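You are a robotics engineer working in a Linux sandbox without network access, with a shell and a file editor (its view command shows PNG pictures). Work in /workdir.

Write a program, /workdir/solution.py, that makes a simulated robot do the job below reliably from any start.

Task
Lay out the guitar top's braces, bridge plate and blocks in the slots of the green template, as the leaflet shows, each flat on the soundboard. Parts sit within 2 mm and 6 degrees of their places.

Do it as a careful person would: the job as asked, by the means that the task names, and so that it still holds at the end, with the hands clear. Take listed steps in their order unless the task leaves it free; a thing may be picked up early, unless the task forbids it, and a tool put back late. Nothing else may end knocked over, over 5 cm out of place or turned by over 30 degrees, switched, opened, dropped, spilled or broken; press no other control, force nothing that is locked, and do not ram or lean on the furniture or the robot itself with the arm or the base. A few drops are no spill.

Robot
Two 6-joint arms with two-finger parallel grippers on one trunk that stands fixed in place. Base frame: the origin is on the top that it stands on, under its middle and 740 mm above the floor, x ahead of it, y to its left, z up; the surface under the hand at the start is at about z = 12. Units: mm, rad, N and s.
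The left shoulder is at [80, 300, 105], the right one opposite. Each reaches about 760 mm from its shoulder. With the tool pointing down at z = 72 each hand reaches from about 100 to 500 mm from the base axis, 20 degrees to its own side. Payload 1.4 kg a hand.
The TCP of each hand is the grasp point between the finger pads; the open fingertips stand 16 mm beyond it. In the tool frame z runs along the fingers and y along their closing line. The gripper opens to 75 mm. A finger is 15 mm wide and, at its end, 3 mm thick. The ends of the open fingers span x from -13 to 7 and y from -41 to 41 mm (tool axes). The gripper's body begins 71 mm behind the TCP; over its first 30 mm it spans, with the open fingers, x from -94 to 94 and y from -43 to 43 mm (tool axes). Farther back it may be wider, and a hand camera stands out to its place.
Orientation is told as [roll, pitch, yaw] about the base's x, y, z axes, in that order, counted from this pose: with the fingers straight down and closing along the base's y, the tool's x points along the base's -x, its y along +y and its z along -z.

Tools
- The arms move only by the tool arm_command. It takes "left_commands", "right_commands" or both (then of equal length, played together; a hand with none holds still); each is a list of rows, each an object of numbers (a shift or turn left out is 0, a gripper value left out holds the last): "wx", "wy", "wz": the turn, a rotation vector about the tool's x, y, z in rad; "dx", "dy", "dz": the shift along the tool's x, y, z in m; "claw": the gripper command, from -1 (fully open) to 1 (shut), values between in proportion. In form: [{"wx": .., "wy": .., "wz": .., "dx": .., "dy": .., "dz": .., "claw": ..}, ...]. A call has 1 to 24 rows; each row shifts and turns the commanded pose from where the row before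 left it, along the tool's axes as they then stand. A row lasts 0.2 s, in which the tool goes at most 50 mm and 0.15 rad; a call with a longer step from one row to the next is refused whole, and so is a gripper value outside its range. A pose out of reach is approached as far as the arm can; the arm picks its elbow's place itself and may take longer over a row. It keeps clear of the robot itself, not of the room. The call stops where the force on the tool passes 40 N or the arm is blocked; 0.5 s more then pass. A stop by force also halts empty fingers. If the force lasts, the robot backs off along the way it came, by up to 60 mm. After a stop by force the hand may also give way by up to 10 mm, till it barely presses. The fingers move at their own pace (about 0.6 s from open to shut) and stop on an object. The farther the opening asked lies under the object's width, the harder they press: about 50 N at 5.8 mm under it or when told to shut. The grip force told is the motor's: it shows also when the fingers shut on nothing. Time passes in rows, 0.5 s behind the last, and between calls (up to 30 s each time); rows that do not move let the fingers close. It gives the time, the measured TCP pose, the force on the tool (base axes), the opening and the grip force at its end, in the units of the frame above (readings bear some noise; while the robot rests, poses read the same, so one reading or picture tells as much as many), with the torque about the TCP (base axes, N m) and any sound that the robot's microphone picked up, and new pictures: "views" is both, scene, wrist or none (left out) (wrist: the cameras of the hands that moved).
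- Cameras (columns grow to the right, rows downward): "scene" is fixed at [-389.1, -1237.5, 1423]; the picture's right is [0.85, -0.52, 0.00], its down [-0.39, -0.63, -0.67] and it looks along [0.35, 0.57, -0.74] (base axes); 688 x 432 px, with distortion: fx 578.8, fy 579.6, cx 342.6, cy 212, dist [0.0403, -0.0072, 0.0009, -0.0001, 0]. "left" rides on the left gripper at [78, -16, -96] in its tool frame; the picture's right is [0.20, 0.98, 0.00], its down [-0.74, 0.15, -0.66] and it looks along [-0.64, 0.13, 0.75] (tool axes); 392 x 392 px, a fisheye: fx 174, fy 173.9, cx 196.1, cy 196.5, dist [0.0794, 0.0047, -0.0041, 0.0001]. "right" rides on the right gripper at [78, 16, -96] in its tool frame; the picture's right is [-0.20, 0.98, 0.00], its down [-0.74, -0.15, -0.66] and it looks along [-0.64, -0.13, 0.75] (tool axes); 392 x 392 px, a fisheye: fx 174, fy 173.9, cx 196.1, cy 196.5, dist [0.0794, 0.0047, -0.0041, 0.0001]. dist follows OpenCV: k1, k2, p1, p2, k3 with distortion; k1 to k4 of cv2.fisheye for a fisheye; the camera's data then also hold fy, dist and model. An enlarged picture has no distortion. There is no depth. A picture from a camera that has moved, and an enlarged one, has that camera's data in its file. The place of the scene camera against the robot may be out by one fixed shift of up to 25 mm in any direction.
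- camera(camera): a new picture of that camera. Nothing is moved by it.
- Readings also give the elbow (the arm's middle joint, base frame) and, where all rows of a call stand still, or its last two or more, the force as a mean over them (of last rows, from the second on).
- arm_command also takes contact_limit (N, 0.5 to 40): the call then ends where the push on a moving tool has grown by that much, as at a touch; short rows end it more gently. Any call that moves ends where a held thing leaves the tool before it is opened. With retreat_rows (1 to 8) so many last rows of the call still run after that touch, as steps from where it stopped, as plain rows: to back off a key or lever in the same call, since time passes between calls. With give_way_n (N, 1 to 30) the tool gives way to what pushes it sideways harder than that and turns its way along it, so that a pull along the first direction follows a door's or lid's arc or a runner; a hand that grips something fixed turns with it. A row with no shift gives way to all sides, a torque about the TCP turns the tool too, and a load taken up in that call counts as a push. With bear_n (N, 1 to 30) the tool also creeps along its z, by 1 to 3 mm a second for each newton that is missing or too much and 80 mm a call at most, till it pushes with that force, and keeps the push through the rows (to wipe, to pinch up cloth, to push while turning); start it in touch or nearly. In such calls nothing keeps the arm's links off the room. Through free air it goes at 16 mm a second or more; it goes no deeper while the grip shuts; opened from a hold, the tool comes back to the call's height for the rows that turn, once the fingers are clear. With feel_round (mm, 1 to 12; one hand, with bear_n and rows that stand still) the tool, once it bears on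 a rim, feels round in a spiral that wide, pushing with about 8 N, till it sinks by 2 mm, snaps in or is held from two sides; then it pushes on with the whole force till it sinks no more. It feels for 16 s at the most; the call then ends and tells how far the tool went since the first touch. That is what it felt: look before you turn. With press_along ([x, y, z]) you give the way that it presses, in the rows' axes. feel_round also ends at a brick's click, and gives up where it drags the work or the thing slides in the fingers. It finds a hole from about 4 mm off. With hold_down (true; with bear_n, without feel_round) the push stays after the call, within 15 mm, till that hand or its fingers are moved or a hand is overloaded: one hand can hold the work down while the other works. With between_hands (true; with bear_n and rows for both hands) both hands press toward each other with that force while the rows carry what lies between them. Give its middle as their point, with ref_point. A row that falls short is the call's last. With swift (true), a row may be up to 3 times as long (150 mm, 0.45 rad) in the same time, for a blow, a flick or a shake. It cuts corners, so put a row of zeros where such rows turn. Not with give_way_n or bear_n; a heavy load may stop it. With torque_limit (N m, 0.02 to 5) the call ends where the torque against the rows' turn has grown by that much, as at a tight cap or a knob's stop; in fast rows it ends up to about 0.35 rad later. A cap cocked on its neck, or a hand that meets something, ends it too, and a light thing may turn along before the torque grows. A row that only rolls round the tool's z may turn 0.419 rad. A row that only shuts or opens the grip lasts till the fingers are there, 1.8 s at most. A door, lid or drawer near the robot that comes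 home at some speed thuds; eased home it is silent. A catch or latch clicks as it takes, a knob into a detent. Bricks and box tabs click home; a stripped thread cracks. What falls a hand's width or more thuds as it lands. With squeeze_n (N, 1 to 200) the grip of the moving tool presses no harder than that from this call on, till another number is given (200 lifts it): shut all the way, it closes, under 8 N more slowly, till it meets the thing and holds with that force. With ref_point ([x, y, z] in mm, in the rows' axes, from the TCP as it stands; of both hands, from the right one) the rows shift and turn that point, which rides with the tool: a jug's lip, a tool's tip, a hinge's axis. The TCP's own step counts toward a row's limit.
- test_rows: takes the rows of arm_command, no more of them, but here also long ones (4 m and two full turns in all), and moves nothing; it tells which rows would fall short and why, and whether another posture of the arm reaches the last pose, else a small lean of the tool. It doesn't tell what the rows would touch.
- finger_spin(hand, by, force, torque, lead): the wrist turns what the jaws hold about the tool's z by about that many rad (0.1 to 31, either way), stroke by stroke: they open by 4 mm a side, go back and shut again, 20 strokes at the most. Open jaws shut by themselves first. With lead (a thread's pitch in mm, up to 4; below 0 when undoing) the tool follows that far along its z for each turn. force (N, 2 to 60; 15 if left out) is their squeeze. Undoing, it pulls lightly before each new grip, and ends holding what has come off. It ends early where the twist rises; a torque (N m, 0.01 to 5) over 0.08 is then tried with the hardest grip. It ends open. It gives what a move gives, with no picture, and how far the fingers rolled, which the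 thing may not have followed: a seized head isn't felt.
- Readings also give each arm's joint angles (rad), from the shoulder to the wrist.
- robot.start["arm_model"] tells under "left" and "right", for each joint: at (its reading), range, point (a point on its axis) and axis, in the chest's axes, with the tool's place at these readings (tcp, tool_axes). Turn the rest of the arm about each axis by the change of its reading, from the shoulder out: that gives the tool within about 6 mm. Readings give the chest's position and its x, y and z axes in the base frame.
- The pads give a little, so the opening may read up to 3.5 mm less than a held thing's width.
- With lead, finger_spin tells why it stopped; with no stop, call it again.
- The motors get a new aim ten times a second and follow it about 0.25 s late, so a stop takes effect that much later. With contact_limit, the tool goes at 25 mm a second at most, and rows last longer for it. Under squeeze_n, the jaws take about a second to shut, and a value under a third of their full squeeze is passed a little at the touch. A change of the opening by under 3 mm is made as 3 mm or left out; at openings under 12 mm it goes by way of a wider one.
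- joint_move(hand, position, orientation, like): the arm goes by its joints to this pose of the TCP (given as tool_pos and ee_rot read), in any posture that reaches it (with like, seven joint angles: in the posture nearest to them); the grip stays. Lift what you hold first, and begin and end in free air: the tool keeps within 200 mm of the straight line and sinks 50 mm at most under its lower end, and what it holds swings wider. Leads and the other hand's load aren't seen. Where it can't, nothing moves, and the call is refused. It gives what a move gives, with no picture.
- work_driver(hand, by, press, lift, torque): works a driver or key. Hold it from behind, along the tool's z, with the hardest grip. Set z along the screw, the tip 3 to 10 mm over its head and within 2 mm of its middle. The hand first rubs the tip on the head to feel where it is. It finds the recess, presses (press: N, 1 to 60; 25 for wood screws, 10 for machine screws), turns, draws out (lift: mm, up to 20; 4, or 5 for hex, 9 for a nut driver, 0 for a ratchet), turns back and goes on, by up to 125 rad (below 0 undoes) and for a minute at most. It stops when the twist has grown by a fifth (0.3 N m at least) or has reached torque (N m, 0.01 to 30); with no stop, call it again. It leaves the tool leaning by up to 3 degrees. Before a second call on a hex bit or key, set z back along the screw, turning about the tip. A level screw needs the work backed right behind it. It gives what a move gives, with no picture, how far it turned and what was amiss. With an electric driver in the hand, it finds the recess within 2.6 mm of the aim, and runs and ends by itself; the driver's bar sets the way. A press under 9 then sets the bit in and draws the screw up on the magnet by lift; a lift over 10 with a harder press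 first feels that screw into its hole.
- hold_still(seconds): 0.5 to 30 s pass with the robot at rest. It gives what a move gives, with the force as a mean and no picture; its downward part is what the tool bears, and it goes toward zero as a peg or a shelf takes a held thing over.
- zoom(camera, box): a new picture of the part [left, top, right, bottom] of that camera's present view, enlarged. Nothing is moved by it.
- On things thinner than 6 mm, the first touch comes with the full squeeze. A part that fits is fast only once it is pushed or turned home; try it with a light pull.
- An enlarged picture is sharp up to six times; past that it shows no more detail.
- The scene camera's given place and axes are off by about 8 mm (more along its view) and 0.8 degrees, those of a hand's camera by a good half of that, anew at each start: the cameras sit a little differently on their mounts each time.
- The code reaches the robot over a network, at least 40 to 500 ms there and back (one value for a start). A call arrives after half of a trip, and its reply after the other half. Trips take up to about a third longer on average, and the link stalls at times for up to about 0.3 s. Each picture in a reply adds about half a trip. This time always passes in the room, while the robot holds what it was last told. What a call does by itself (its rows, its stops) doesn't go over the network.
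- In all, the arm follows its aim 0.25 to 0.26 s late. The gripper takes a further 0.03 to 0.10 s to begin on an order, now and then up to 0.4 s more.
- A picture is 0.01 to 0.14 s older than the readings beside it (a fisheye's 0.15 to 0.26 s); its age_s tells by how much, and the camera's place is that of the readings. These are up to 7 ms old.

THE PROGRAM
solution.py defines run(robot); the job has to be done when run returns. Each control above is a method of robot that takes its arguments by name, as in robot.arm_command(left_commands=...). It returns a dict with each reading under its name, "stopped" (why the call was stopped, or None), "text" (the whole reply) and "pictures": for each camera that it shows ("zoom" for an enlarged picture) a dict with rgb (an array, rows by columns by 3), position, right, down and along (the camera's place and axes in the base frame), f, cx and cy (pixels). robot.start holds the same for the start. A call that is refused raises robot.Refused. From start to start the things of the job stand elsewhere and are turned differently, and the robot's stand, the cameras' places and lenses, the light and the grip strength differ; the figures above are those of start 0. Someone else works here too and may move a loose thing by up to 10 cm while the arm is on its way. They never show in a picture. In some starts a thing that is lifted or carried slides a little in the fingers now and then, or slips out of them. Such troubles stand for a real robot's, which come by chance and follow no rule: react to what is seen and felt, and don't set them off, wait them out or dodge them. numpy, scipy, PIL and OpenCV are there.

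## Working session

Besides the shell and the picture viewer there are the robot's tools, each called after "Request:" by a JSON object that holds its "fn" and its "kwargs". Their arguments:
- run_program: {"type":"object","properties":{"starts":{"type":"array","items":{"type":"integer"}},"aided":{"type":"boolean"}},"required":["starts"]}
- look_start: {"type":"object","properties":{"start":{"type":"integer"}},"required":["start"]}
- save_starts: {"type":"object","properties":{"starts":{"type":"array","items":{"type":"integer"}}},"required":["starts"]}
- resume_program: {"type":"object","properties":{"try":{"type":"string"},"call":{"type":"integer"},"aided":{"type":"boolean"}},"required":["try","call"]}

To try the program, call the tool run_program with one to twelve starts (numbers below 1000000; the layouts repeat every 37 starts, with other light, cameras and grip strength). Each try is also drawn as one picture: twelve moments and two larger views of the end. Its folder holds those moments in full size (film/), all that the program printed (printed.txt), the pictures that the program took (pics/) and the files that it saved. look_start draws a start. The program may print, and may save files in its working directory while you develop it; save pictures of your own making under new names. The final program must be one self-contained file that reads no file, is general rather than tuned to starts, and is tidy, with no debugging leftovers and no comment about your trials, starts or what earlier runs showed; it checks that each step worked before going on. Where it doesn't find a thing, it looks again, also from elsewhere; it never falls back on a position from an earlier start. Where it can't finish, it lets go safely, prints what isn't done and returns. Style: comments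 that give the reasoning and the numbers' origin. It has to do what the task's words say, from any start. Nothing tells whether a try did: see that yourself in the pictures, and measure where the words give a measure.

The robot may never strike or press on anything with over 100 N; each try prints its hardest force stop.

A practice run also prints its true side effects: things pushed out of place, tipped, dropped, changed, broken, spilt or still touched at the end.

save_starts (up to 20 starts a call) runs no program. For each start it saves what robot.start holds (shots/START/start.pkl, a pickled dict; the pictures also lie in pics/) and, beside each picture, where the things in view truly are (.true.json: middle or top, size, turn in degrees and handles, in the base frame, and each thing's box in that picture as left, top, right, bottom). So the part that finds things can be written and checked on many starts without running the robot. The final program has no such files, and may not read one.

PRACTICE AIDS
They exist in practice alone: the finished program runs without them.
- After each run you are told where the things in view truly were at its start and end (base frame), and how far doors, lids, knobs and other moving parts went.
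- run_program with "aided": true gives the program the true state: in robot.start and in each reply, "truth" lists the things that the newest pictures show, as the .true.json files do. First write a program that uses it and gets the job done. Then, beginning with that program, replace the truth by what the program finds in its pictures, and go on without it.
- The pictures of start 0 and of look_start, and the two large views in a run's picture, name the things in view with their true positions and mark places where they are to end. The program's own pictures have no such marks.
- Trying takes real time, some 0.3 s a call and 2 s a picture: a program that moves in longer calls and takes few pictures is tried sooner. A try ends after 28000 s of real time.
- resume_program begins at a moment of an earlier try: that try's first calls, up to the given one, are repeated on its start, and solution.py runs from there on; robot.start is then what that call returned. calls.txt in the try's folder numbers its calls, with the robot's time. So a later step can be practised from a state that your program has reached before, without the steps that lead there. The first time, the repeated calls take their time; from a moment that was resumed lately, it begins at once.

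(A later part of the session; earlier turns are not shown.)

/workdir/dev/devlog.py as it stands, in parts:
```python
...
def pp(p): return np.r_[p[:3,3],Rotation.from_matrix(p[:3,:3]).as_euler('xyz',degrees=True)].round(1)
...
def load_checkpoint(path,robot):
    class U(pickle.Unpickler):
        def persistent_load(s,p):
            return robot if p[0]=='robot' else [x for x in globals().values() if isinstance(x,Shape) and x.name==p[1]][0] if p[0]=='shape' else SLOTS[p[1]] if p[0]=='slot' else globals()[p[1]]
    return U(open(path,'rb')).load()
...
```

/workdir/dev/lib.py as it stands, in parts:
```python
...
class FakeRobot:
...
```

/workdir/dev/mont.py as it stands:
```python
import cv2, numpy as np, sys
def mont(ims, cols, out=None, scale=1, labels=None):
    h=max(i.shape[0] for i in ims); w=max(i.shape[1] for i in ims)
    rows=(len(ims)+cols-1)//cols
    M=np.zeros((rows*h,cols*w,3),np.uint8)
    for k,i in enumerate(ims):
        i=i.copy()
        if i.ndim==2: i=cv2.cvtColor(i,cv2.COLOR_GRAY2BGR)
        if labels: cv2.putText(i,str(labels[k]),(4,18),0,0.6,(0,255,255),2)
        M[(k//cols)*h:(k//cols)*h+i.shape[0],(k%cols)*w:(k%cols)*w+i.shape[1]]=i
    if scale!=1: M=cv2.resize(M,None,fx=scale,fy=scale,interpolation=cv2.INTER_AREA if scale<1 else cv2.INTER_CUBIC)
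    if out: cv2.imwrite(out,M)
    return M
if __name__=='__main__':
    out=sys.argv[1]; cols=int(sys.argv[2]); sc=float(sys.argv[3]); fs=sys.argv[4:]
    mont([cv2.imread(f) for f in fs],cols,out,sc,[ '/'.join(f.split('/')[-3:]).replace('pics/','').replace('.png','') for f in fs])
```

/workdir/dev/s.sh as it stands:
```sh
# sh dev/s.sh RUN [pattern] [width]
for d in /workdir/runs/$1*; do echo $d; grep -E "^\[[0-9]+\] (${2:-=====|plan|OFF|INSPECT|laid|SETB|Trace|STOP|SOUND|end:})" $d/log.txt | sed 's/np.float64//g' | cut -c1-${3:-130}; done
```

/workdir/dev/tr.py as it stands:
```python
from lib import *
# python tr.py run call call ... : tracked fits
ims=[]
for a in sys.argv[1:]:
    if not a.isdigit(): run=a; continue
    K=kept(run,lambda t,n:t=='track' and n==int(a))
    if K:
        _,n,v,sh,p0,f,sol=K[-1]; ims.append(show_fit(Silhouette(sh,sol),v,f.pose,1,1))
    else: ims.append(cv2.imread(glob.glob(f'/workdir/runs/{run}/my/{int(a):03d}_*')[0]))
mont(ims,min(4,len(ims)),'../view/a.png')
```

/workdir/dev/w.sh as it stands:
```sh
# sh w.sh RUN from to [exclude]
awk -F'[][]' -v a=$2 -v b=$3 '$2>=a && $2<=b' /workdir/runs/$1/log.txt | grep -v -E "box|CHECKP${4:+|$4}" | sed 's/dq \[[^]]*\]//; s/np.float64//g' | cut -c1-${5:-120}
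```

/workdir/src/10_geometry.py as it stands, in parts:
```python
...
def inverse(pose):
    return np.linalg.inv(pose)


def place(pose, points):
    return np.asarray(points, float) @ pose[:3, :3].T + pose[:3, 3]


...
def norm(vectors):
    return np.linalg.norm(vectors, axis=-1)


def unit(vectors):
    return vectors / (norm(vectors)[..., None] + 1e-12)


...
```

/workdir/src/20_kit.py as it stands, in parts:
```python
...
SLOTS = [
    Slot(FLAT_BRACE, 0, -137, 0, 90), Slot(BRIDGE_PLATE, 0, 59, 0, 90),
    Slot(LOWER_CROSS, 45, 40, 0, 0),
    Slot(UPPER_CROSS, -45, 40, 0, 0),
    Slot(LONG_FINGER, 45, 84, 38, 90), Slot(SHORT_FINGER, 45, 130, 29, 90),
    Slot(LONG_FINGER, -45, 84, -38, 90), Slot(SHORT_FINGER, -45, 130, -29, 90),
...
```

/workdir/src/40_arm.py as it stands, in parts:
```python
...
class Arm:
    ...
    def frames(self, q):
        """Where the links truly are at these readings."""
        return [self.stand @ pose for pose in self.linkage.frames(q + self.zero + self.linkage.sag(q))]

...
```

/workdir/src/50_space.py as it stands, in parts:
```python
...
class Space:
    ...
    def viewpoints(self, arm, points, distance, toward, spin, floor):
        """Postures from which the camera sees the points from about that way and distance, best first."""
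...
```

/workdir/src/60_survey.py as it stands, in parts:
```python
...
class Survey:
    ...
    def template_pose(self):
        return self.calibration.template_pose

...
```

View /workdir/view/a.png

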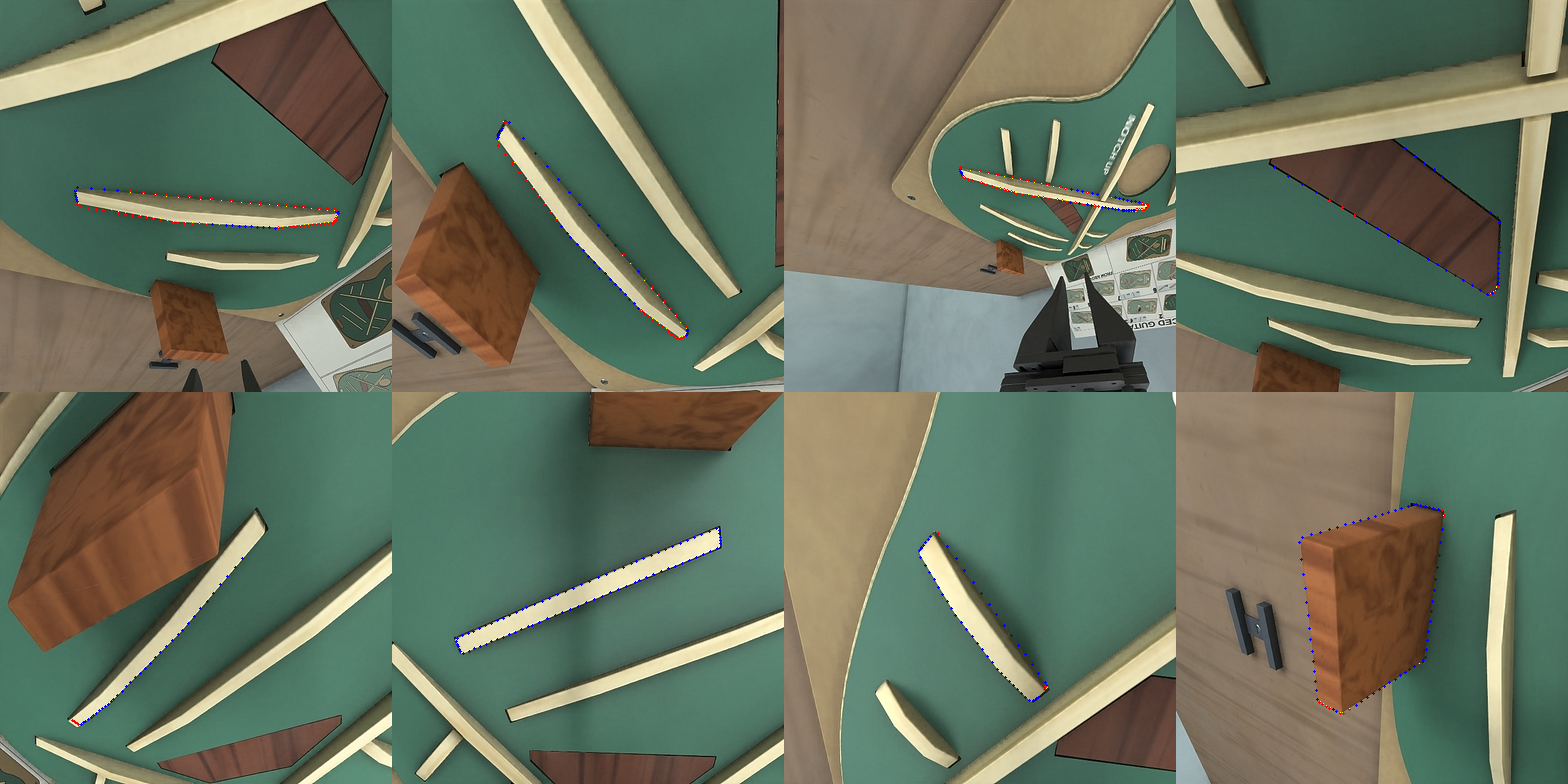

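```bash
cd /workdir; sh dev/s.sh 030_start33 '=====|INSPECT short fi|OFF short fi' 150 | sed -n 1,40p; sh dev/w.sh 030_start24 1257 1267 'glide|settle'; sh dev/w.sh 030_start24 240 300 'glide|settle'
```

```text
/workdir/runs/030_start33
[121] ===== 0 flat brace [231.9 171.3 3.1 -25.2 1.7 171.5]
[154] ===== 0 flat brace [230.8 174. 1.9 2.2 -0.3 174.6]
[191] ===== 0 flat brace [340.3 171.8 1.5 0. 0. 98.2]
[239] ===== 0 flat brace [299.2 -43.3 16.5 17.6 0. -179.9]
[267] ===== 1 bridge plate [365.5 -546.9 9.9 -0.3 0. 90. ]
[299] ===== 1 bridge plate [450. -511.2 0.4 0. 0. 46. ]
[338] ===== 2 lower cross brace [216.6 52.1 1.4 0.6 -0. 166.9]
[377] ===== 3 upper cross brace [336.3 -422.4 1.5 -0. -0. 0.2]
[407] ===== 3 upper cross brace [428.8 -581.4 0.3 0. 0. -101.1]
[440] ===== 4 long finger brace [537.1 -433. 1.3 0.2 0.4 171.6]
[484] ===== 5 short finger brace [239.2 -627.9 2.8 0.1 -0.5 -51.9]
[517] OFF short finger brace [0.8 -0.2 0.1] [4.2 -0.5 6.9]
[523] INSPECT short finger brace [0. 0.1 0.4] None
[523] ===== 6 long finger brace [244.7 237.6 1.6 -0.1 0.1 56.6]
[566] ===== 7 short finger brace [51.1 137.2 2.3 0.1 -0.3 -28.9]
[595] ===== 7 short finger brace [300.1 98.2 1.1 0. 0. -152.9]
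[633] OFF short finger brace [0.7 1. 0. ] [0. 0.8 17.1]
[639] INSPECT short finger brace [0.5 0.2 2. ] None
[639] ===== 8 long tone bar [214.5 -533.9 0.9 -0.2 -0.1 172.2]
[674] ===== 9 short tone bar [163.1 -679.2 3.2 0.4 -0.5 -120.2]
[714] ===== 10 transverse bar [407.4 236.9 1.6 0.6 0.3 -62.2]
[772] ===== 10 transverse bar [303.3 -70.3 6.7 0.6 -0.4 0. ]
[830] ===== 11 neck block [187.1 267.7 1.5 -0.1 0.1 111. ]
[864] ===== 12 end block [406.3 79.2 -2.5 -0.7 -0.3 79.6]
[898] ===== check
[932] INSPECT short finger brace [0.3 0.5 1.5] None
[935] INSPECT short finger brace [0. 0.1 0.3] None
[1257] sight right 0.87 140 [-0.75 -1.17 0.17 0.24 0.25 0.22]
[1257] track end block 0.97 72 [0.5 -0.3 1.1 -0.8 -0.2 0.1] z 16.11
[1257] INSPECT end block [0.6 0.7 1.3] None
[1257] ===== check
[1260] sight right 0.48 128 [-0.08 -0.65 -1.32 -0.33 0.21 0.19]
[1263] sight right 0.74 396 [-1.48 -1.27 -0.2 -0. 0.39 0.14]
[1263] track neck block 0.92 72 [-0.7 0.3 0.3 1.2 0. 0.1] z 15.32
[1263] INSPECT neck block [0.7 1. 0.6] None
[1267] sight right 0.71 298 [1.62 -0.07 -0.08 -0.15 -0.2 -0.02]
[1267] track transverse bar 0.65 60 [-0.9 0.1 1.7 -5.9 0.2 0. ] z 16.65
[1267] INSPECT transverse bar [0.9 1.7 2.7] None
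[240] end [[1. 0.2 -4.9] [3. -0.2 18.7]] F [-0. 2. 0.]
[241] home [[1.4 -0.1 0.2] [1.4 -0.6 0.6]] F [3. 3. 7.]
[242] sight right 0.94 361 [0.07 -1.72 -0.42 -0.18 -0.2 0.05]
[242] OFF flat brace [-0.4 -0.2 2.1] [-3.3 -2.9 7. ]
[248] sight right 0.88 610 [0.31 -1.59 -0.09 -0.06 -0.02 -0.12]
[248] track flat brace 0.74 52 [-1.3 0.2 1.7 -2.1 1.4 0. ] z 16.74
[248] INSPECT flat brace [1.4 0.4 3.7] None
[251] sight right 0.92 700 [-1.53 -1.12 -0.31 -0.09 0.37 0.07]
[251] track flat brace 0.81 113 [-0.3 -0.6 0.6 0.9 0.2 -0. ] z 17.4
[251] INSPECT flat brace [1.7 0.5 4.5] None
[254] sight right 0.9 809 [-0.43 0.27 0.19 -0.01 0.48 -0.23]
[254] track flat brace 0.84 169 [0. 0. -0. 2. -0. 0.] z 17.4
[254] INSPECT flat brace [1.7 0.5 4.4] None
[254] ===== 0 flat brace [356.2 -94.5 17.4 0.8 1.5 -0.2]
[255] plan direct flat brace 0.0 right [1. 0. 19.2 180. 0. 180. ]
[259] track flat brace 1.0 70 [-1.6 -0.5 -0.1 -0.1 -0.1 0. ] z 17.37
[261] track flat brace 1.0 64 [0.1 1.1 -0.2 -0. -0.1 0.1] z 17.19
[265] floor at 19.82 part 17.17 [19.] rise 2.65 planned 20.09 True
[267] shut 13.8 [1. -0.4 0. 0.3 0. -0. ]
[269] track flat brace 0.92 36 [-0.4 -0.1 -0.1 -0.4 -0.7 0.3] z 46.07
[274] track flat brace 0.97 38 [0.1 -0.1 -0.1 -0.2 -0.5 0.1] z 26.4
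[274] sight right 0.92 558 [0.15 -1.5 0.4 -0.14 0.08 -0.16]
[278] rim at 4.65 [2.9 2.5 4.7 0.2 0.1 -0.1]
[280] side [[-2.8 1.4 -1.8] [-1.6 3.2 16.4]] F [-4. -4. 0.]
[281] end [[0.7 -0.2 -4.7] [2.4 -0. 17.6]] F [-7. -3. 2.]
[282] home [[1.2 -0.2 -0.2] [1.2 -0.6 -0.2]] F [2. 2. 5.]
[283] sight right 0.95 359 [0.13 -1.68 -0.02 -0.19 -0.24 0.05]
[283] OFF flat brace [-0.5 0.4 1. ] [-2.4 -2.4 5.2]
[289] sight right 0.87 643 [1.48 -0.87 -0.06 -0.04 -0.04 -0.18]
[289] track flat brace 0.91 64 [-0.6 0.1 1.3 -10.3 -0. -0. ] z 16.27
[289] INSPECT flat brace [0.6 1.4 2.7] None
[292] sight right 0.88 669 [-0.92 -1.3 -0.08 -0.1 0.36 -0.06]
[292] track flat brace 0.72 101 [0. 0.1 -0.2 -1.3 0. -0. ] z 16.08
[292] INSPECT flat brace [0.6 1.7 2.7] None
[295] sight right 0.92 723 [-0.33 0.03 0.55 -0.06 0.16 -0.14]
[295] track flat brace 0.8 169 [-0.2 -0.5 0.6 3.9 0.1 0.1] z 16.77
[295] INSPECT flat brace [0.7 0.8 2.9] None
[295] ===== 0 flat brace [357.1 -94.3 16.8 -7.7 0.1 -0.1]
[296] plan direct flat brace 0.0 right [1. 0. 19.2 180. 0. 180. ]
[300] track flat brace 0.96 67 [-1.6 -1. -2.2 -1.5 -1.7 0.1] z 14.76
```

```bash
cd /workdir; sh dev/w.sh 030_start33 620 640 'glide|settle'; sh dev/w.sh 030_start24 300 330 'settle' 200; cd dev;  rm -f ../view/a.png; python tr.py 030_start33 639 932 935 523 030_start24 248 289 300 302
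```

```text
[624] track short finger brace 0.76 16 [3.3 -0.1 -0.1 0.6 0.2 -0.1] z 24.85
[624] sight right 0.8 210 [-0.36 0.2 2.24 0.59 -0.14 0.11]
[629] rim at 2.2 [-2.4 1.5 2.2 -0.2 -0. 0.2]
[631] side [[-1.6 1. 0.3] [-1.3 1.3 5.6]] F [-0. -4. -1.]
[632] end [[0.4 1.2 -0.6] [1. 1.5 6.3]] F [-4. 1. 6.]
[633] home [[0.7 -1.1 -0.1] [0.7 -0.9 0.1]] F [0. 1. 17.]
[633] OFF short finger brace [0.7 1. 0. ] [0. 0.8 17.1]
[639] sight right 0.89 438 [1.34 -0.1 0.97 0.27 -0.32 0.03]
[639] track short finger brace 0.79 41 [-0.1 -0.1 1. 0.3 2.9 -0.1] z 15.89
[639] INSPECT short finger brace [0.5 0.2 2. ] None
[639] ===== 8 long tone bar [214.5 -533.9 0.9 -0.2 -0.1 172.2]
[640] plan direct long tone bar 0.0 right [1. -0. 22.5 180. 0. -0. ]
[300] track flat brace 0.96 67 [-1.6 -1. -2.2 -1.5 -1.7 0.1] z 14.76
[301] glide off [0.5 1.1 -0.1]  F [4.65 2.59 0.36]
[302] track flat brace 0.91 40 [0.5 0.9 -0.2 -0.5 -0. 0.1] z 14.44
[303] glide off [-0.4 0. -0.8]  F [-2.2 -3.6 -1.1]
[304] glide off [-0.1 0.3 -0.1]  F [-0.1 0.2 1.6]
[305] glide off [0.5 1.1 -0.3]  F [0. -0.7 1.7]
[306] glide off [0.7 0.8 0. ]  F [-0.6 -1.5 0.9]
[307] glide off [0.3 0.5 -0.4]  F [1.6 0.2 1.3]
[308] glide off [0.3 0.8 0.9]  F [1.6 0.9 5.4]
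[308] floor at 16.25 part 14.47 [19.] rise -2.0 planned 14.61 False
[309] glide off [0.3 -0.1 1.8]  F [-3.7 -2.8 -0.7]
[313] shut 18.9 [1.3 2.4 0.4 -0.3 0.1 0.6]
[314] STOPPED stopped in row 5 (right hand): the force on the tool passed its limit at 40 N (the readings are from after the stop); the commanded pose is now the measured one
[314] stop stopped in row 5 (right hand): the force on the tool passed its limit at 40 N (the readings are from after the stop); the commanded pose is now the measured one
[315] SETBACK the right arm was stopped: stopped in row 5 (right hand): the force on the tool passed its limit at 40 N (the readings are from after the stop); the commanded pose is now the measured on
[322] glide off [0. -0.7 -0.3]  F [1.4 0.2 1.3]
[323] glide off [0.3 -0.5 0.4]  F [0.2 0.6 1.8]
[324] glide off [0.5 -0.3 0.8]  F [-0.9 0.2 2. ]
[325] glide off [-0.1 -0.2 0.8]  F [0.8 -0.9 2.8]
[326] glide off [-0.9 0.2 -0.1]  F [1.1 0.4 1.3]
[327] glide off [-0.3 -0. 0.1]  F [0.9 0.7 1.4]
[328] glide off [-0.1 -0. 0.5]  F [-0.3 0.4 2.5]
[329] glide off [0. 0.2 0.4]  F [0.2 0.2 2.7]
[330] glide off [-0.4 0. 0.3]  F [-0.2 2.6 4. ]
```

View /workdir/view/a.png

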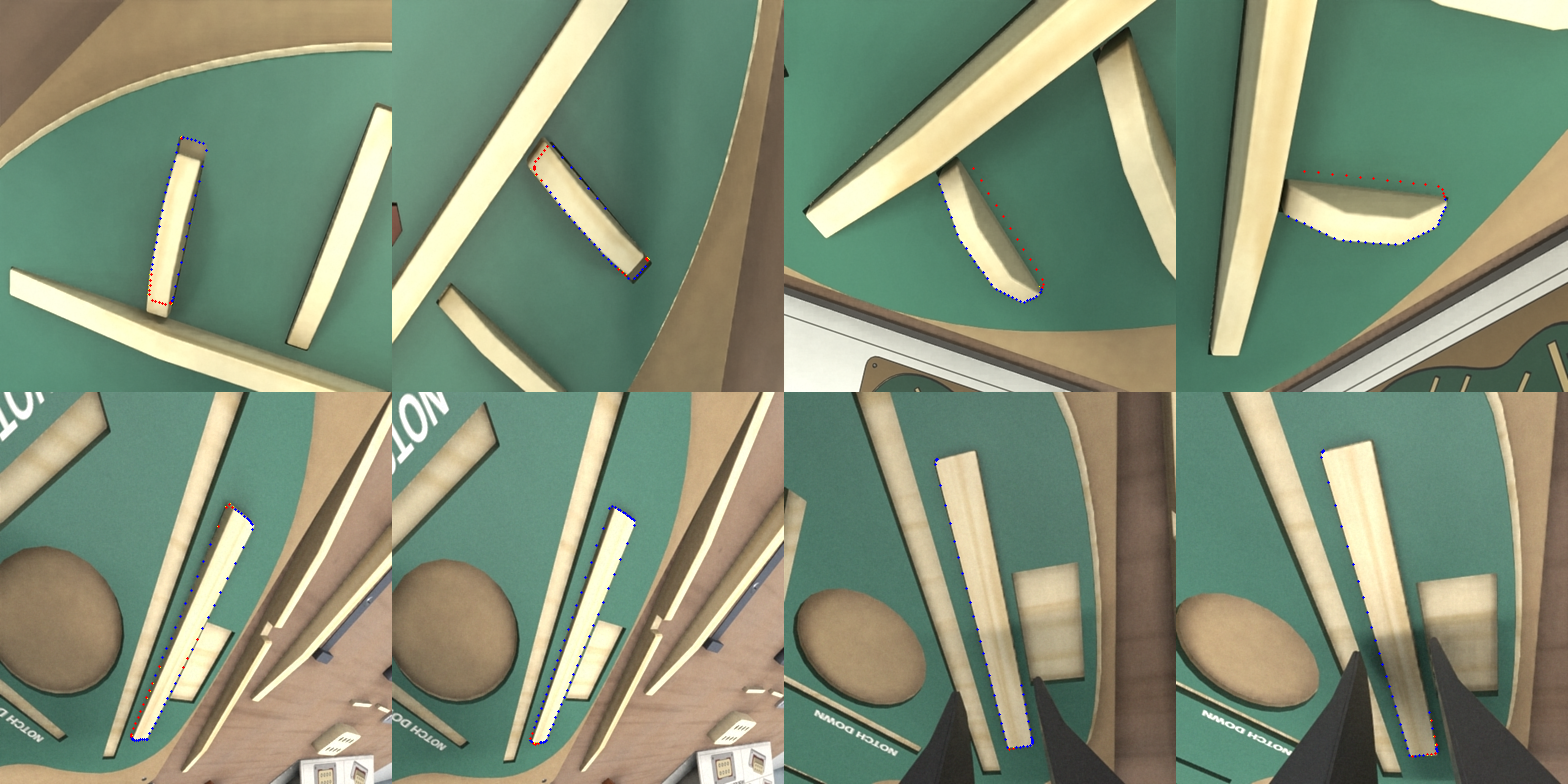

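```bash
cd /workdir; cat src/50_space.py | sed -n 1,230p; sed -n 10,100p src/60_survey.py
```

```text
# ----------------------------------------------------------------------------------------------
# Free space, and ways through it
# ----------------------------------------------------------------------------------------------

# Balls (tool x, y, z, radius) that cover the gripper with its camera, and a finger from its pad out.
HAND_BALLS = np.array([(x, y, -72, 20) for x in (-78, -44, -10) for y in (-28, 0, 28)]
                      + [(-44, 0, -110, 45), (-44, 0, -166, 50), (45, 0, -100, 20), (84, 14, -104, 22), (84, -14, -104, 22)])
FINGER_BALLS = np.array([(x, radius, z, radius) for z, back, radius in
                         ((14.4, -3.5, 1.6), (8, -10, 2.2), (0, -18, 3), (-14, -33, 4.2), (-28, -55, 7.5), (-45, -80, 11))
                         for x in np.linspace(back, FINGERTIP_X[1] - radius, 3)])
WRIST_MOTOR = np.array([55.0, 0.0, -66.0])  # its middle, in the frame of the forearm's end


def hand_balls(opening):
    """All balls of a hand; an array of openings gives a stack of them."""
    sides = np.repeat([0, 1, -1], [len(HAND_BALLS), len(FINGER_BALLS), len(FINGER_BALLS)])
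    return (np.vstack([HAND_BALLS, FINGER_BALLS, FINGER_BALLS * [1, -1, 1, 1]])
            + np.multiply.outer(opening, np.outer(sides, (0, 0.5, 0, 0))))


def ground_mask(view, doubt=0.0):
    """The pixels that show the bench, the template, or something small with bench all round it.

    Those within `doubt` (rad) of anything else are left out.
    """
    rgb, clear = cv2.GaussianBlur(view.rgb, (0, 0), 0.8), view.clear_pixels(3)
    warm = (rgb[..., :2].max(-1) + 8) / (rgb[..., 2] + 8) > 1.18  # wall, floor and paper stay under 1.1
    mask = ((warm | (greenness(rgb) > 0.08) & (rgb[..., 1] > rgb[..., 2])) & clear).astype(np.uint8)
    outlines = cv2.findContours(cv2.erode(mask, None, iterations=2), cv2.RETR_EXTERNAL, cv2.CHAIN_APPROX_SIMPLE)[0]
    # Drawings on the leaflets have these colours too, but make small patches.
    large = [outline for outline in outlines if cv2.contourArea(outline) > 0.08 * mask.size]
    mask = cv2.dilate(cv2.drawContours(np.zeros_like(mask), large, -1, 1, cv2.FILLED), None, iterations=2) > 0
    return mask & (distance_transform_edt(mask | ~clear) > doubt * view.focal[0])


class Space:
    """What the arms must keep clear of: the robot, the parts, and all that was not seen to be free.

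    A line of sight that ends on the bench runs through free air, and nothing hangs over the bench.
    So each cell of a plan keeps the lowest height at which such a line has crossed it.
    """

    CELL, LAYER = 10.0, 20.0
    CORNER = np.array([-300.0, -1150.0, 0.0])
    FOLD_RADIUS, FOLD_HEIGHT = 265.0, 240.0  # the room round and over its foot that a folded arm takes
    LEAFLET_WIDTH, LEAFLET_SLOPE = 420.0, 2.75  # it leans back by 25 degrees; this slope allows for 20

    def __init__(self, arms):
        self.arms, self.parts = arms, []
        self.template_pose = None
        self.cells = self.CORNER + self.CELL * np.stack([*np.mgrid[:126, :231], np.zeros((126, 231))], -1)
        self.levels = np.arange(0, 641, self.LAYER)
        self.bare = np.zeros(self.cells.shape[:2], bool)  # cells seen to be empty bench
        self.flat = self.bare.copy()  # cells round a part that was found, where at most its stand is
        self.random = np.random.default_rng(0)
        self.forget()

    def forget(self):
        self.free_from = np.full(self.bare.shape, np.inf)
        for arm in self.arms:
            self.free_from[norm(self.cells - arm.linkage.foot) < self.FOLD_RADIUS] = self.FOLD_HEIGHT
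        # The robot's base has its own model, and behind it there is only the open room.
        self.free_from[(self.distance_to_base(self.cells) < 40) | (self.cells[..., 0] < 0)] = 0

    def carve(self, view, doubt=0.0):
        mask = ground_mask(view, doubt).astype(np.float32)
        for z in self.levels[self.levels < view.eye[2] - 30]:
            points = self.cells + z * UP
            steep = norm(points - view.eye) < 2.6 * (view.eye[2] - z)  # flat lines magnify any error
            self.free_from[(self.free_from > z) & steep & (sample(mask, view.project(points)) > 0.9)] = z

    def allow_for_leaflet(self, tops):
        """Look for the leaflet's footprint beside the work board. It leans away, which leaves room over its foot."""
        x, y, _ = np.moveaxis(place(inverse(self.template_pose), self.cells), -1, 0)
        strip = (abs(x) < 450) & (abs(abs(y) - BOARD[1][1] - 65) < 65)
        x, y, unseen = x[strip], y[strip], tops[strip] > 0

        def footprint(side, middle, foot, margin=0):
            return (abs(x - middle) < self.LEAFLET_WIDTH / 2 + margin) & (side * y > foot - margin)

        side, middle, foot = max(itertools.product((-1, 1), range(-150, 200, 5), range(160, 240, 4)),
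                                 key=lambda guess: (unseen[footprint(*guess)] - 0.3).sum())
        inside = footprint(side, middle, foot, 15)
        if unseen[inside].mean() > 0.3 > unseen[(side * y > foot) & ~inside].mean():  # a wall would go on at its sides
            tops[strip] = np.where(inside, (side * y - foot + 12) * self.LEAFLET_SLOPE, tops[strip])

    def refresh(self, template_pose=None):
        """Work out, from what has been seen, the distances from tall things and the heights of low ones."""
        self.template_pose = template_pose
        tops = np.where(self.free_from > 40, self.free_from, 0)
        heights = np.select([self.bare, self.flat], [0, STAND_HEIGHT], LOW_THINGS)
        if template_pose is not None:
            board = self.distance_to_board(self.cells)
            heights[board < 15], tops[board < 0] = TEMPLATE_HEIGHT, 0
            self.allow_for_leaflet(tops)
        self.heights = cv2.dilate(heights, None, iterations=2)  # the highest within the radius of a hand's ball
        self.distances = distance_transform_edt(self.levels >= tops[..., None], (self.CELL, self.CELL, self.LAYER)) - self.CELL / 2

    def look_up(self, plan, points):
        index = (points - self.CORNER) / (self.CELL, self.CELL, self.LAYER)
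        return map_coordinates(plan, np.moveaxis(index, -1, 0)[:plan.ndim], order=1, mode="nearest")

    def distance_to_board(self, points):
        """As seen from above."""
        return box_distance(points * [1, 1, 0] + 10 * UP, self.template_pose, *BOARD)

    def distance_to_base(self, points, bulky=False):
        """From the mast and the arms' feet with their plates. The robot stops a hand's bulk short of these."""
        distances = [box_distance(points, np.eye(4), (-300, -45, 0), (45, 45, 900)) - 5 * bulky]
        for foot in (arm.linkage.foot for arm in self.arms):
            distances += [segment_distance(points, foot, foot + 105 * UP) - 66,
                          box_distance(points, shift(*foot), (-37, -101, 0), (37, 101, 22)) - 22 * bulky]
        return np.minimum.reduce(distances)

    @staticmethod
    def distance_to_arm(points, arm):
        """From the other arm, which is always folded away first unless it holds out a part."""
        links = arm.frames(arm.q if arm.part else arm.folded())[1:]
        joints = [pose[:3, 3] for pose in (links[:-1] if arm.part else [*links, links[-1] @ arm.mount])]
        distances = [segment_distance(points, a, b) - 85 for a, b in zip(joints, joints[1:])]
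        if arm.part:
            distances += [norm(points - place(arm.tool, ball[:3])) - ball[3] for ball in hand_balls(arm.opening)]
        return np.minimum.reduce(distances)

    def distance_to_parts(self, points, but=None):
        distance = np.full(points.shape[:-1], 1e3)
        for part in self.parts:
            if part is not but:
                half = part.shape.size / 2
                distance = np.minimum(distance, box_distance(points, part.pose, half * [-1, -1, 0], half * [1, 1, 2]))
        return distance

    def clearance(self, arm, postures, opening, part=None, grip=None, floor=LOW_THINGS):
        """For each posture, the least gap between the arm, with its load, and anything but that part.

        Without a floor, the fingers and the load may touch the low things on the bench.
        """
        _, shoulder, elbow, forearm, _, tool = arm.frames(postures)
        motor = place_each(forearm, WRIST_MOTOR[None])
        shoulder, elbow, forearm = (pose[:, None, :3, 3] for pose in (shoulder, elbow, forearm))
        balls = hand_balls(opening)
        if grip is not None:
            balls = np.vstack([balls, np.pad(place(grip, part.shape.outline), ((0, 0), (0, 1)))])
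        links = elbow + (forearm - elbow) * np.linspace(0, 1, 5)[:, None]
        points = np.concatenate([links, motor, place_each(tool, balls[..., :3])], 1)
        radii = np.r_[45, 45, 45, 45, 50, 43, np.atleast_2d(balls[..., 3])[0]]
        on_hand, bulky = np.arange(len(radii)) > 5, radii > 15
        low = np.minimum(self.distance_to_parts(points, part), np.where(bulky, points[..., 2] - self.look_up(self.heights, points), np.inf))
        gaps = [self.look_up(self.distances, points), self.distance_to_base(points, bulky),
                *(self.distance_to_arm(points, other) for other in self.arms if other is not arm),
                np.where(on_hand, segment_distance(points, shoulder, elbow) - 59, np.inf), np.where(bulky, low, np.inf)]
        if floor is not None:
            # The board counts as lower than it is, so that the fingers can take things that lie on it.
            board = np.inf if self.template_pose is None else box_distance(points + 12 * UP, self.template_pose, *BOARD)
            gaps += [low, np.minimum(points[..., 2] - floor, board)]
        return (np.minimum.reduce(gaps) - radii).min(1)

    def feasible(self, arm, tools, openings, part, floor=-5.0, gap=2.0):
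        """Which stacks of tool poses (poses by ways) the arm can take without meeting anything but that part."""
        postures = arm.solve(np.array(tools))
        good = (arm.linkage.room(postures) > 0.04 + gap / 200).all(0)
        for bump in arm.bumps:
            good &= (norm((postures - bump) * arm.LEVERS) > 40).all(0)
        for posture in postures:
            if good.any():
                good[good] = self.clearance(arm, posture[good], openings[good], part, floor=floor) > gap
        return good

    def route(self, arm, goal, floor=LOW_THINGS):
        """Postures that lead to the goal: the shortest free way through a net of random ones."""
        def clearance(postures):
            return np.minimum.reduce([self.clearance(arm, postures, arm.opening, arm.part, arm.grip, floor),
                                      *(norm((postures - bump) * arm.LEVERS) - 25 for bump in arm.bumps)])

        ends = np.array([arm.q, goal])
        for count, scatter in ((0, 0), (200, 0.12), (500, 0.3), (1000, 0.6)):
            mixes = self.random.uniform(size=(count, 1)) + self.random.normal(0, scatter, (count, 4))[:, [0, 1, 1, 1, 2, 3]]
            nodes = ends[0] + np.clip(mixes, 0, 1) * (ends[1] - ends[0])
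            nodes += self.random.normal(0, scatter, (count, 6)) * [0.3, 1, 1, 0.6, 0.3, 0.6]
            nodes = np.vstack([ends, nodes[arm.linkage.room(nodes) > 0.06]])
            margins = np.minimum(clearance(nodes) - 1, 12)
            usable = np.r_[0, 1, 2 + np.flatnonzero(margins[2:] == 12)[:70]]
            nodes, margins = nodes[usable], margins[usable]
            swing = norm((nodes[:, None] - nodes) * arm.LEVERS)
            height = arm.linkage.tool(nodes)[:, 2, 3]
            cost = (swing + 20) * (1 + (height[:, None] + height) / (200 if arm.part else 2000))  # a load stays low
            free = set()
            for _ in range(250):
                previous, way = dijkstra(cost, indices=1, return_predecessors=True)[1], [0]
                if previous[0] < 0:
                    break
                while way[-1] != 1:
                    a, b = way[-1], previous[way[-1]]
                    steps = int(swing[a, b] / 12) + 2
                    if (a, b) not in free:
                        if (clearance(np.linspace(nodes[a], nodes[b], steps)) < np.linspace(margins[a], margins[b], steps)).any():
                            cost[a, b] = cost[b, a] = np.inf
                            break
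                        free.add((a, b))
                    way.append(b)
                else:
                    return nodes[way[1:]]
        raise Setback(f"no free way for the {arm.side} arm")

    def viewpoints(self, arm, points, distance, toward, spin, floor):
        """Postures from which the camera sees the points from about that way and distance, best first."""
        count = 3000
        ways = unit(toward + self.random.normal(size=(count, 3)) * self.random.uniform(0, 0.6, (count, 1)))
        spans = distance * np.exp(self.random.normal(0.1, 0.3, count))
        # The gripper and the lens leave a window of 0.35 by 0.8 rad to each side, 0.1 rad off the tool's z.
        eyes = (shift(*(points.mean(0) + ways * spans[:, None]).T) @ turn(2, np.arctan2(ways[:, 1], ways[:, 0]))
                @ turn(1, np.arccos(ways[:, 2])) @ turn(2, self.random.uniform(-np.pi, np.pi, count)) @ TOOL_DOWN)
        postures = arm.solve(eyes @ turn(1, 0.1) @ shift(*-arm.mount[:3, 3]))
        outside = (abs(unit(place_each(inverse(eyes), points))[..., :2]) - (0.3, 0.6)).max((1, 2)).clip(0)
        cost = 3 * norm(ways - toward) + 3 * abs(np.log(spans / distance)) + 0.25 * norm(postures - arm.q) + 30 * outside
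        if spin is not None:
            cost += abs(postures[:, 5] - spin)
        postures = postures[np.argsort(cost)]
        postures = postures[arm.linkage.room(postures) > 0.06]
        return postures[self.clearance(arm, postures, arm.opening, floor=floor) > 15]
        self.served = served  # whether it may lie on or against a stand
        self.slot = None  # once it was seen to sit in one

    @property
    def stances(self):
        return self.shape.stances_at(self.pose)

    @property
    def level(self):
        return abs(self.pose[2, :3]).max() > np.cos(0.06)

    @property
    def solid(self):
        return moved_planes(self.shape.planes, self.pose)

    @property
    def corners(self):
        return place(self.pose, self.shape.corners)

    @property
    def lowest(self):
        return self.corners[:, 2].min()

    @property
    def middle(self):
        return place(self.pose, self.shape.middle)


class Survey:
    """Moves the arms about, and finds the template and the parts with the hands' cameras."""

    OVER_BLOCKS = 85.0
    SLANTS = (0.6, -0.5, 0.0)  # of the first, second and third close look at a patch

    def __init__(self, robot):
        self.robot = robot
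        self.arms = [Arm(robot, side) for side in ("left", "right")]
        self.space = Space(self.arms)
        self.parts = self.space.parts
        self.template = Template()
        self.calibration = None
        self.random = self.space.random
        self.patches = []  # of wood colour, not yet explained
        self.examined = []  # patches that showed no missing part, once for each close look
        self.seen_from = np.full(self.space.bare.shape, np.inf)  # the least distance from which each cell was seen
        self.spilt = False  # whether a part may have come to lie on the work board

    @property
    def template_pose(self):
        return self.calibration.template_pose

    def other(self, arm):
        return self.arms[arm is self.arms[0]]

    def park(self, arm):
        if norm(arm.q - arm.folded()) > 0.2:
            arm.follow(self.space.route(arm, arm.folded()), rest=0)

    def travel(self, arm, posture, floor=LOW_THINGS):
        """Take an arm to a posture by a free way, with the other one folded away unless it holds out a part."""
        if self.other(arm).part is None:
            self.park(self.other(arm))
        arm.follow(self.space.route(arm, posture, floor), 25 if arm.part else 35)
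        if norm((arm.tool - arm.frames(posture)[-1])[:3, 3]) > 5:
            arm.settle()
            arm.follow([posture])

    def look_at(self, arm, points, distance, toward=UP, spin=None):
        for posture in self.space.viewpoints(arm, np.atleast_2d(points), distance, toward, spin, self.OVER_BLOCKS)[:3]:
            with contextlib.suppress(Setback):
                return self.travel(arm, posture, self.OVER_BLOCKS)
        raise Setback("no place to look from")

    def begin(self):
        """Fold the arms, look all round, and calibrate on the template."""
        if self.calibration: return  #DEV
        for arm in self.arms:
            mounted = arm.find_mount()
            drawn_in = arm.FOLDED + arm.q * [1, 0, 0, 0, 0, 1]
            arm.follow([drawn_in, arm.folded()])
            if not mounted and not arm.find_mount():
                raise Setback(f"the {arm.side} camera does not show its fingers")
        sweep = []
        for arm in self.arms:
            for azimuth in np.linspace(1.5, -0.9, 5):
                arm.follow([arm.folded(azimuth, 1.5)])
                sweep.append((arm, arm.look()))
                self.space.carve(sweep[-1][1], doubt=0.08)  # an uncalibrated hand is some degrees off
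            arm.follow([arm.folded()], rest=0)
        self.space.refresh()
        scene = View(self.robot.camera(camera="scene")["pictures"]["scene"])
```

```bash
cd /workdir; cat build.py; cat dev/devlog.py; ls -t dev | head -12; ls runs/030_start33/cp | sort -n | tail -3; ls runs/030_start24/cp | sort -n | head -8; cat $(ls -t dev/e[0-9]*.py | head -1)
```

```text
"""python build.py [experiment.py] -> solution.py ; python build.py final -> without the DEV lines"""
import glob,sys,re
text=''.join(open(f).read() for f in sorted(glob.glob('/workdir/src/*.py')))
arg=sys.argv[1] if len(sys.argv)>1 else ''
if arg=='final':
    text=''.join(l for l in text.splitlines(True) if '#DEV' not in l)
else:
    text+='\n'+open('/workdir/dev/devlog.py').read()
    if arg: text+='\n'+open(arg).read()
    text+='\nrun=dev_wrap(run)\n'
compile(text,'solution.py','exec')
open('/workdir/solution.py','w').write(text); print(len(text.splitlines()),'lines')
import pickle,time,traceback,copy,os,sys,json
np.set_printoptions(suppress=True,linewidth=200,precision=2)
class DEV: refused=0; limit=9000; calls=0; pics=0; truth={}; kept=[]; t0=time.time(); f=None; reply=None; clock=0; job=None
def tw(p): return to_twist(p)*[1,1,1,57.3,57.3,57.3]
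def pp(p): return np.r_[p[:3,3],Rotation.from_matrix(p[:3,:3]).as_euler('xyz',degrees=True)].round(1)
def log(*a):
    if DEV.f is None: DEV.f=open('log.txt','w')
    print(f'[{DEV.calls}]',*[round(float(x),2) if isinstance(x,(float,np.floating)) else ' '.join(str(x).split()).replace('[ ','[') for x in a],file=DEV.f,flush=True)
def keep(tag,*a):
    def slim(x):
        if isinstance(x,(list,tuple)): return [slim(y) for y in x]
        if isinstance(x,View): return {'view':{k:v for k,v in x.__dict__.items() if k in('size','focal','centre','lens','dist','pose','gripper','side','q','opening','tool','number')}}
        if isinstance(x,Shape): return {'shape':x.name}
        if isinstance(x,Fit): return {'fit':x.__dict__}
        return x
    with open('kept.pkl','ab') as f: pickle.dump((tag,DEV.calls,slim(a)),f)
class Spy:
    def __init__(s,robot):
        s.r=robot; s.start=robot.start; s.Refused=robot.Refused; s.see(robot.start)
    def see(s,r):
        DEV.reply=r; DEV.clock=r.get('clock',DEV.clock)
        for n,p in (r.get('pictures') or {}).items(): p['number']=f'{DEV.calls:03d}_{n}'; DEV.pics+=1; os.makedirs('my',exist_ok=True); cv2.imwrite('my/'+p['number']+'.png',p['rgb'][...,::-1])
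        t=r.get('truth')
        if t:
            t=t if isinstance(t,list) else t.get('things',[])
            DEV.last_truth=t
    def __getattr__(s,name):
        def call(**kw):
            if time.time()-DEV.t0>DEV.limit or os.path.exists('/workdir/STOP'): raise RuntimeError('real time is up')
            try: r=getattr(s.r,name)(**kw)
            except s.Refused as e:
                DEV.refused+=1; log('REFUSED',str(e)[:300])
                if DEV.refused>30: raise RuntimeError('too many refusals')
                raise
            DEV.calls+=1; s.see(r)
            if r.get('stopped'): log('STOPPED',r['stopped'][:200])
            if 'sound' in r.get('text','').lower() or 'heard' in r.get('text','').lower(): log('SOUND',[l for l in r['text'].splitlines() if 'sound' in l.lower() or 'heard' in l.lower()])
            return r
        return call
def dev_wrap(fn):
    def wrapped(robot):
        DEV.t0=time.time(); c0=time.process_time()
        pickle.dump(robot.start,open('start.pkl','wb'))
        try: fn(Spy(robot))
        except Exception: log(traceback.format_exc()); print(traceback.format_exc()[-900:])
        finally: log('end: pics',DEV.pics,'clock',DEV.clock,'real',time.time()-DEV.t0,'cpu',time.process_time()-c0)
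    return wrapped
def true_parts(truth):
    out=[]
    for t in truth:
        for s in SHAPES:
            if s.name==t['name']:
                out.append(Part(s,flat_pose(*t['centre'][:2],max(0,t['centre'][2]-s.height/2),np.radians(t['yaw'])+(np.pi/2 if s.wood=='red' else 0)))); out[-1].truth=t
    return out
def checkpoint(job,**extra):
    class P(pickle.Pickler):
        def persistent_id(s,o):
            if isinstance(o,Spy): return ('robot',)
            if isinstance(o,Shape): return ('shape',o.name)
            if isinstance(o,Slot): return ('slot',SLOTS.index(o))
            if isinstance(o,type) and globals().get(o.__name__) is o and o.__module__==Spy.__module__: return ('class',o.__name__)
    os.makedirs('cp',exist_ok=True)
    with open(f'cp/{DEV.calls}.pkl','wb') as f: P(f).dump((job,extra,DEV.calls,DEV.clock))
    open('cp/index.txt','a').write(f'{DEV.calls} {DEV.clock} {DEV.reply["left_tool_pos"][0]} {DEV.reply["right_tool_pos"][0]}\n'); log('CHECKPOINT')
def load_checkpoint(path,robot):
    class U(pickle.Unpickler):
        def persistent_load(s,p):
            return robot if p[0]=='robot' else [x for x in globals().values() if isinstance(x,Shape) and x.name==p[1]][0] if p[0]=='shape' else SLOTS[p[1]] if p[0]=='slot' else globals()[p[1]]
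    return U(open(path,'rb')).load()
def restore(robot):
    import glob
    st=robot.start
    if st['clock']<1: return None,None
    best=[]
    for f in sorted(glob.glob('/workdir/runs/*/cp/index.txt'))[::-1]:
        for l in open(f):
            n,c,a,b=l.split(); best.append((round(abs(float(c)-st['clock'])/10+abs(float(a)-st['left_tool_pos'][0])+abs(float(b)-st['right_tool_pos'][0]),3),len(best),f.replace('index.txt',n+'.pkl')))
    d,_,path=min(best); job,extra,DEV.calls,_=load_checkpoint(path,robot); log('restored',path,d); job.__class__=Job; return job,extra
def layout_truth():
    import glob,re
    s=int(re.search(r'start(\d+)',os.getcwd()).group(1))%37; T={}
    for f in glob.glob(f'/workdir/shots/{s}/pics/*.true.json'):
        for t in json.load(open(f))['things']:
            if 'centre' in t: T[t['name'],tuple(t['centre'])]=t
    return true_parts(list(T.values()))
def compare(parts):
    T=layout_truth()
    for p in parts:
        t=min((t for t in T if t.shape is p.shape),key=lambda t:norm(t.middle-p.middle),default=None)
        if t: log('FOUND',p.shape.name,(p.middle-t.middle).round(),round(np.degrees(wrap(yaw_of(p.pose)-yaw_of(t.pose)))),pp(p.pose)[3:5])
def truth_near(part):
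    p=min((p for p in true_parts(getattr(DEV,'last_truth',[])) if p.shape is part.shape),key=lambda p:norm(p.middle-part.middle),default=None)
    return p and (p.truth['tilt'],p.truth['foot_top_z'][0]-15,p.truth['foot_top_z'][1]-15-int(part.shape.height))
t36.py
t35.py
t34.py
t33.py
t32.py
t27.py
t31.py
sim.py
t30.py
t29.py
t28.py
t26.py
773.pkl
831.pkl
865.pkl
index.txt
151.pkl
176.pkl
213.pkl
255.pkl
296.pkl
606.pkl
639.pkl
_seat_part=Handler.seat_part
def truth_near(part):
    p=min((p for p in true_parts(getattr(DEV,'last_truth',[])) if p.shape is part.shape),key=lambda p:norm(p.middle-part.middle),default=None)
    return p and (p.truth['tilt'],p.truth['foot_top_z'][0]-15,p.truth['foot_top_z'][1]-15-part.shape.height)
def trial_seat(self,arm,seat):
    part=arm.part; hover=shift(z=24 if part.shape is UPPER_CROSS else 12)
    seen=self.calibration.template_pose@seat
    self.travel(arm,arm.solve(lifted(seen)@inverse(arm.grip)))
    for e,s in ((1,-1),(1,1),(-1,-1)) if not hasattr(part,'tried') else ():
        part.tried=1
        arm.glide(hover@seen@inverse(arm.grip),pace=8); arm.settle(); seen=self.sight_seat(arm,seat)
        self.insert(arm,seen,np.sign(arm.grip[0,0])*e,-1 if part.shape is BRIDGE_PLATE else s); off=self.off_seat(arm,seat)
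        log('TRIAL',part.shape.name,e,off.round(1),truth_near(part))
    arm.glide(hover@seen@inverse(arm.grip),pace=8)
    _seat_part(self,arm,seat)
Handler.seat_part=trial_seat
```

```bash
cd /workdir/dev; cat > t37.py <<'EOF'
from lib import *
for run in ('030_start33','030_start22','030_start24','030_start27'):
    cps=sorted(glob.glob(f'/workdir/runs/{run}/cp/*.pkl'),key=lambda p:int(p.split('/')[-1][:-4]))
    j=load_checkpoint(cps[-1],FakeRobot(None))[0]
    print(run,pp(j.template_pose))
    for slot in SLOTS:
        seat=j.template_pose@slot.seat; pts=place(seat,slot.shape.corners); out=[]
        for side in (1,-1):
            toward=unit(seat[:3,:3]@(0,0.7*side,1))
            for arm in j.arms:
                t=time.time()
                P=j.space.viewpoints(arm,pts,200+0.3*slot.shape.length,toward,None,85)
                e=place(inverse(seat),(arm.frames(P[:1])[-1]@arm.mount)[:,:3,3])[0]
                out.append(f'{arm.side[0]} {np.degrees(np.arctan2(e[1],e[2])):4.0f} {np.degrees(np.arctan2(e[0],e[2])):4.0f} {norm(e):4.0f} |')
        print(f'{slot.shape.name:20s}',*out,round(time.time()-t,2))
EOF
python t37.py
```

```text
030_start33 [ 299.7 -179.2   18.9    0.     0.   -90. ]
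flat brace           l   35    0  242 | r   10   -2  197 | l   -4  -17  231 | r  -34   -0  242 | 0.14
bridge plate         l   35   -0  230 | r   25  -10  222 | l   26  -55  220 | r  -34   -2  230 | 0.08
lower cross brace    l   35  -20  291 | r  -12  -17  248 | l  -14  -28  267 | r  -34   -1  293 | 0.11
upper cross brace    l  -58  -64  349 | r   17   -1  210 | l  -34    0  297 | r  -35    4  250 | 0.04
long finger brace    l   32   -3  218 | r   34   -0  222 | l   21   -6  261 | r  -26  -19  193 | 0.02Traceback (most recent call last):
  File "/workdir/dev/t37.py", line 13, in <module>
    e=place(inverse(seat),(arm.frames(P[:1])[-1]@arm.mount)[:,:3,3])[0]
      ~~~~~~~~~~~~~~~~~~~~~~~~~~~~~~~~~~~~~~~~~~~~~~~~~~~~~~~~~~~~~~^^^
IndexError: index 0 is out of bounds for axis 0 with size 0
```

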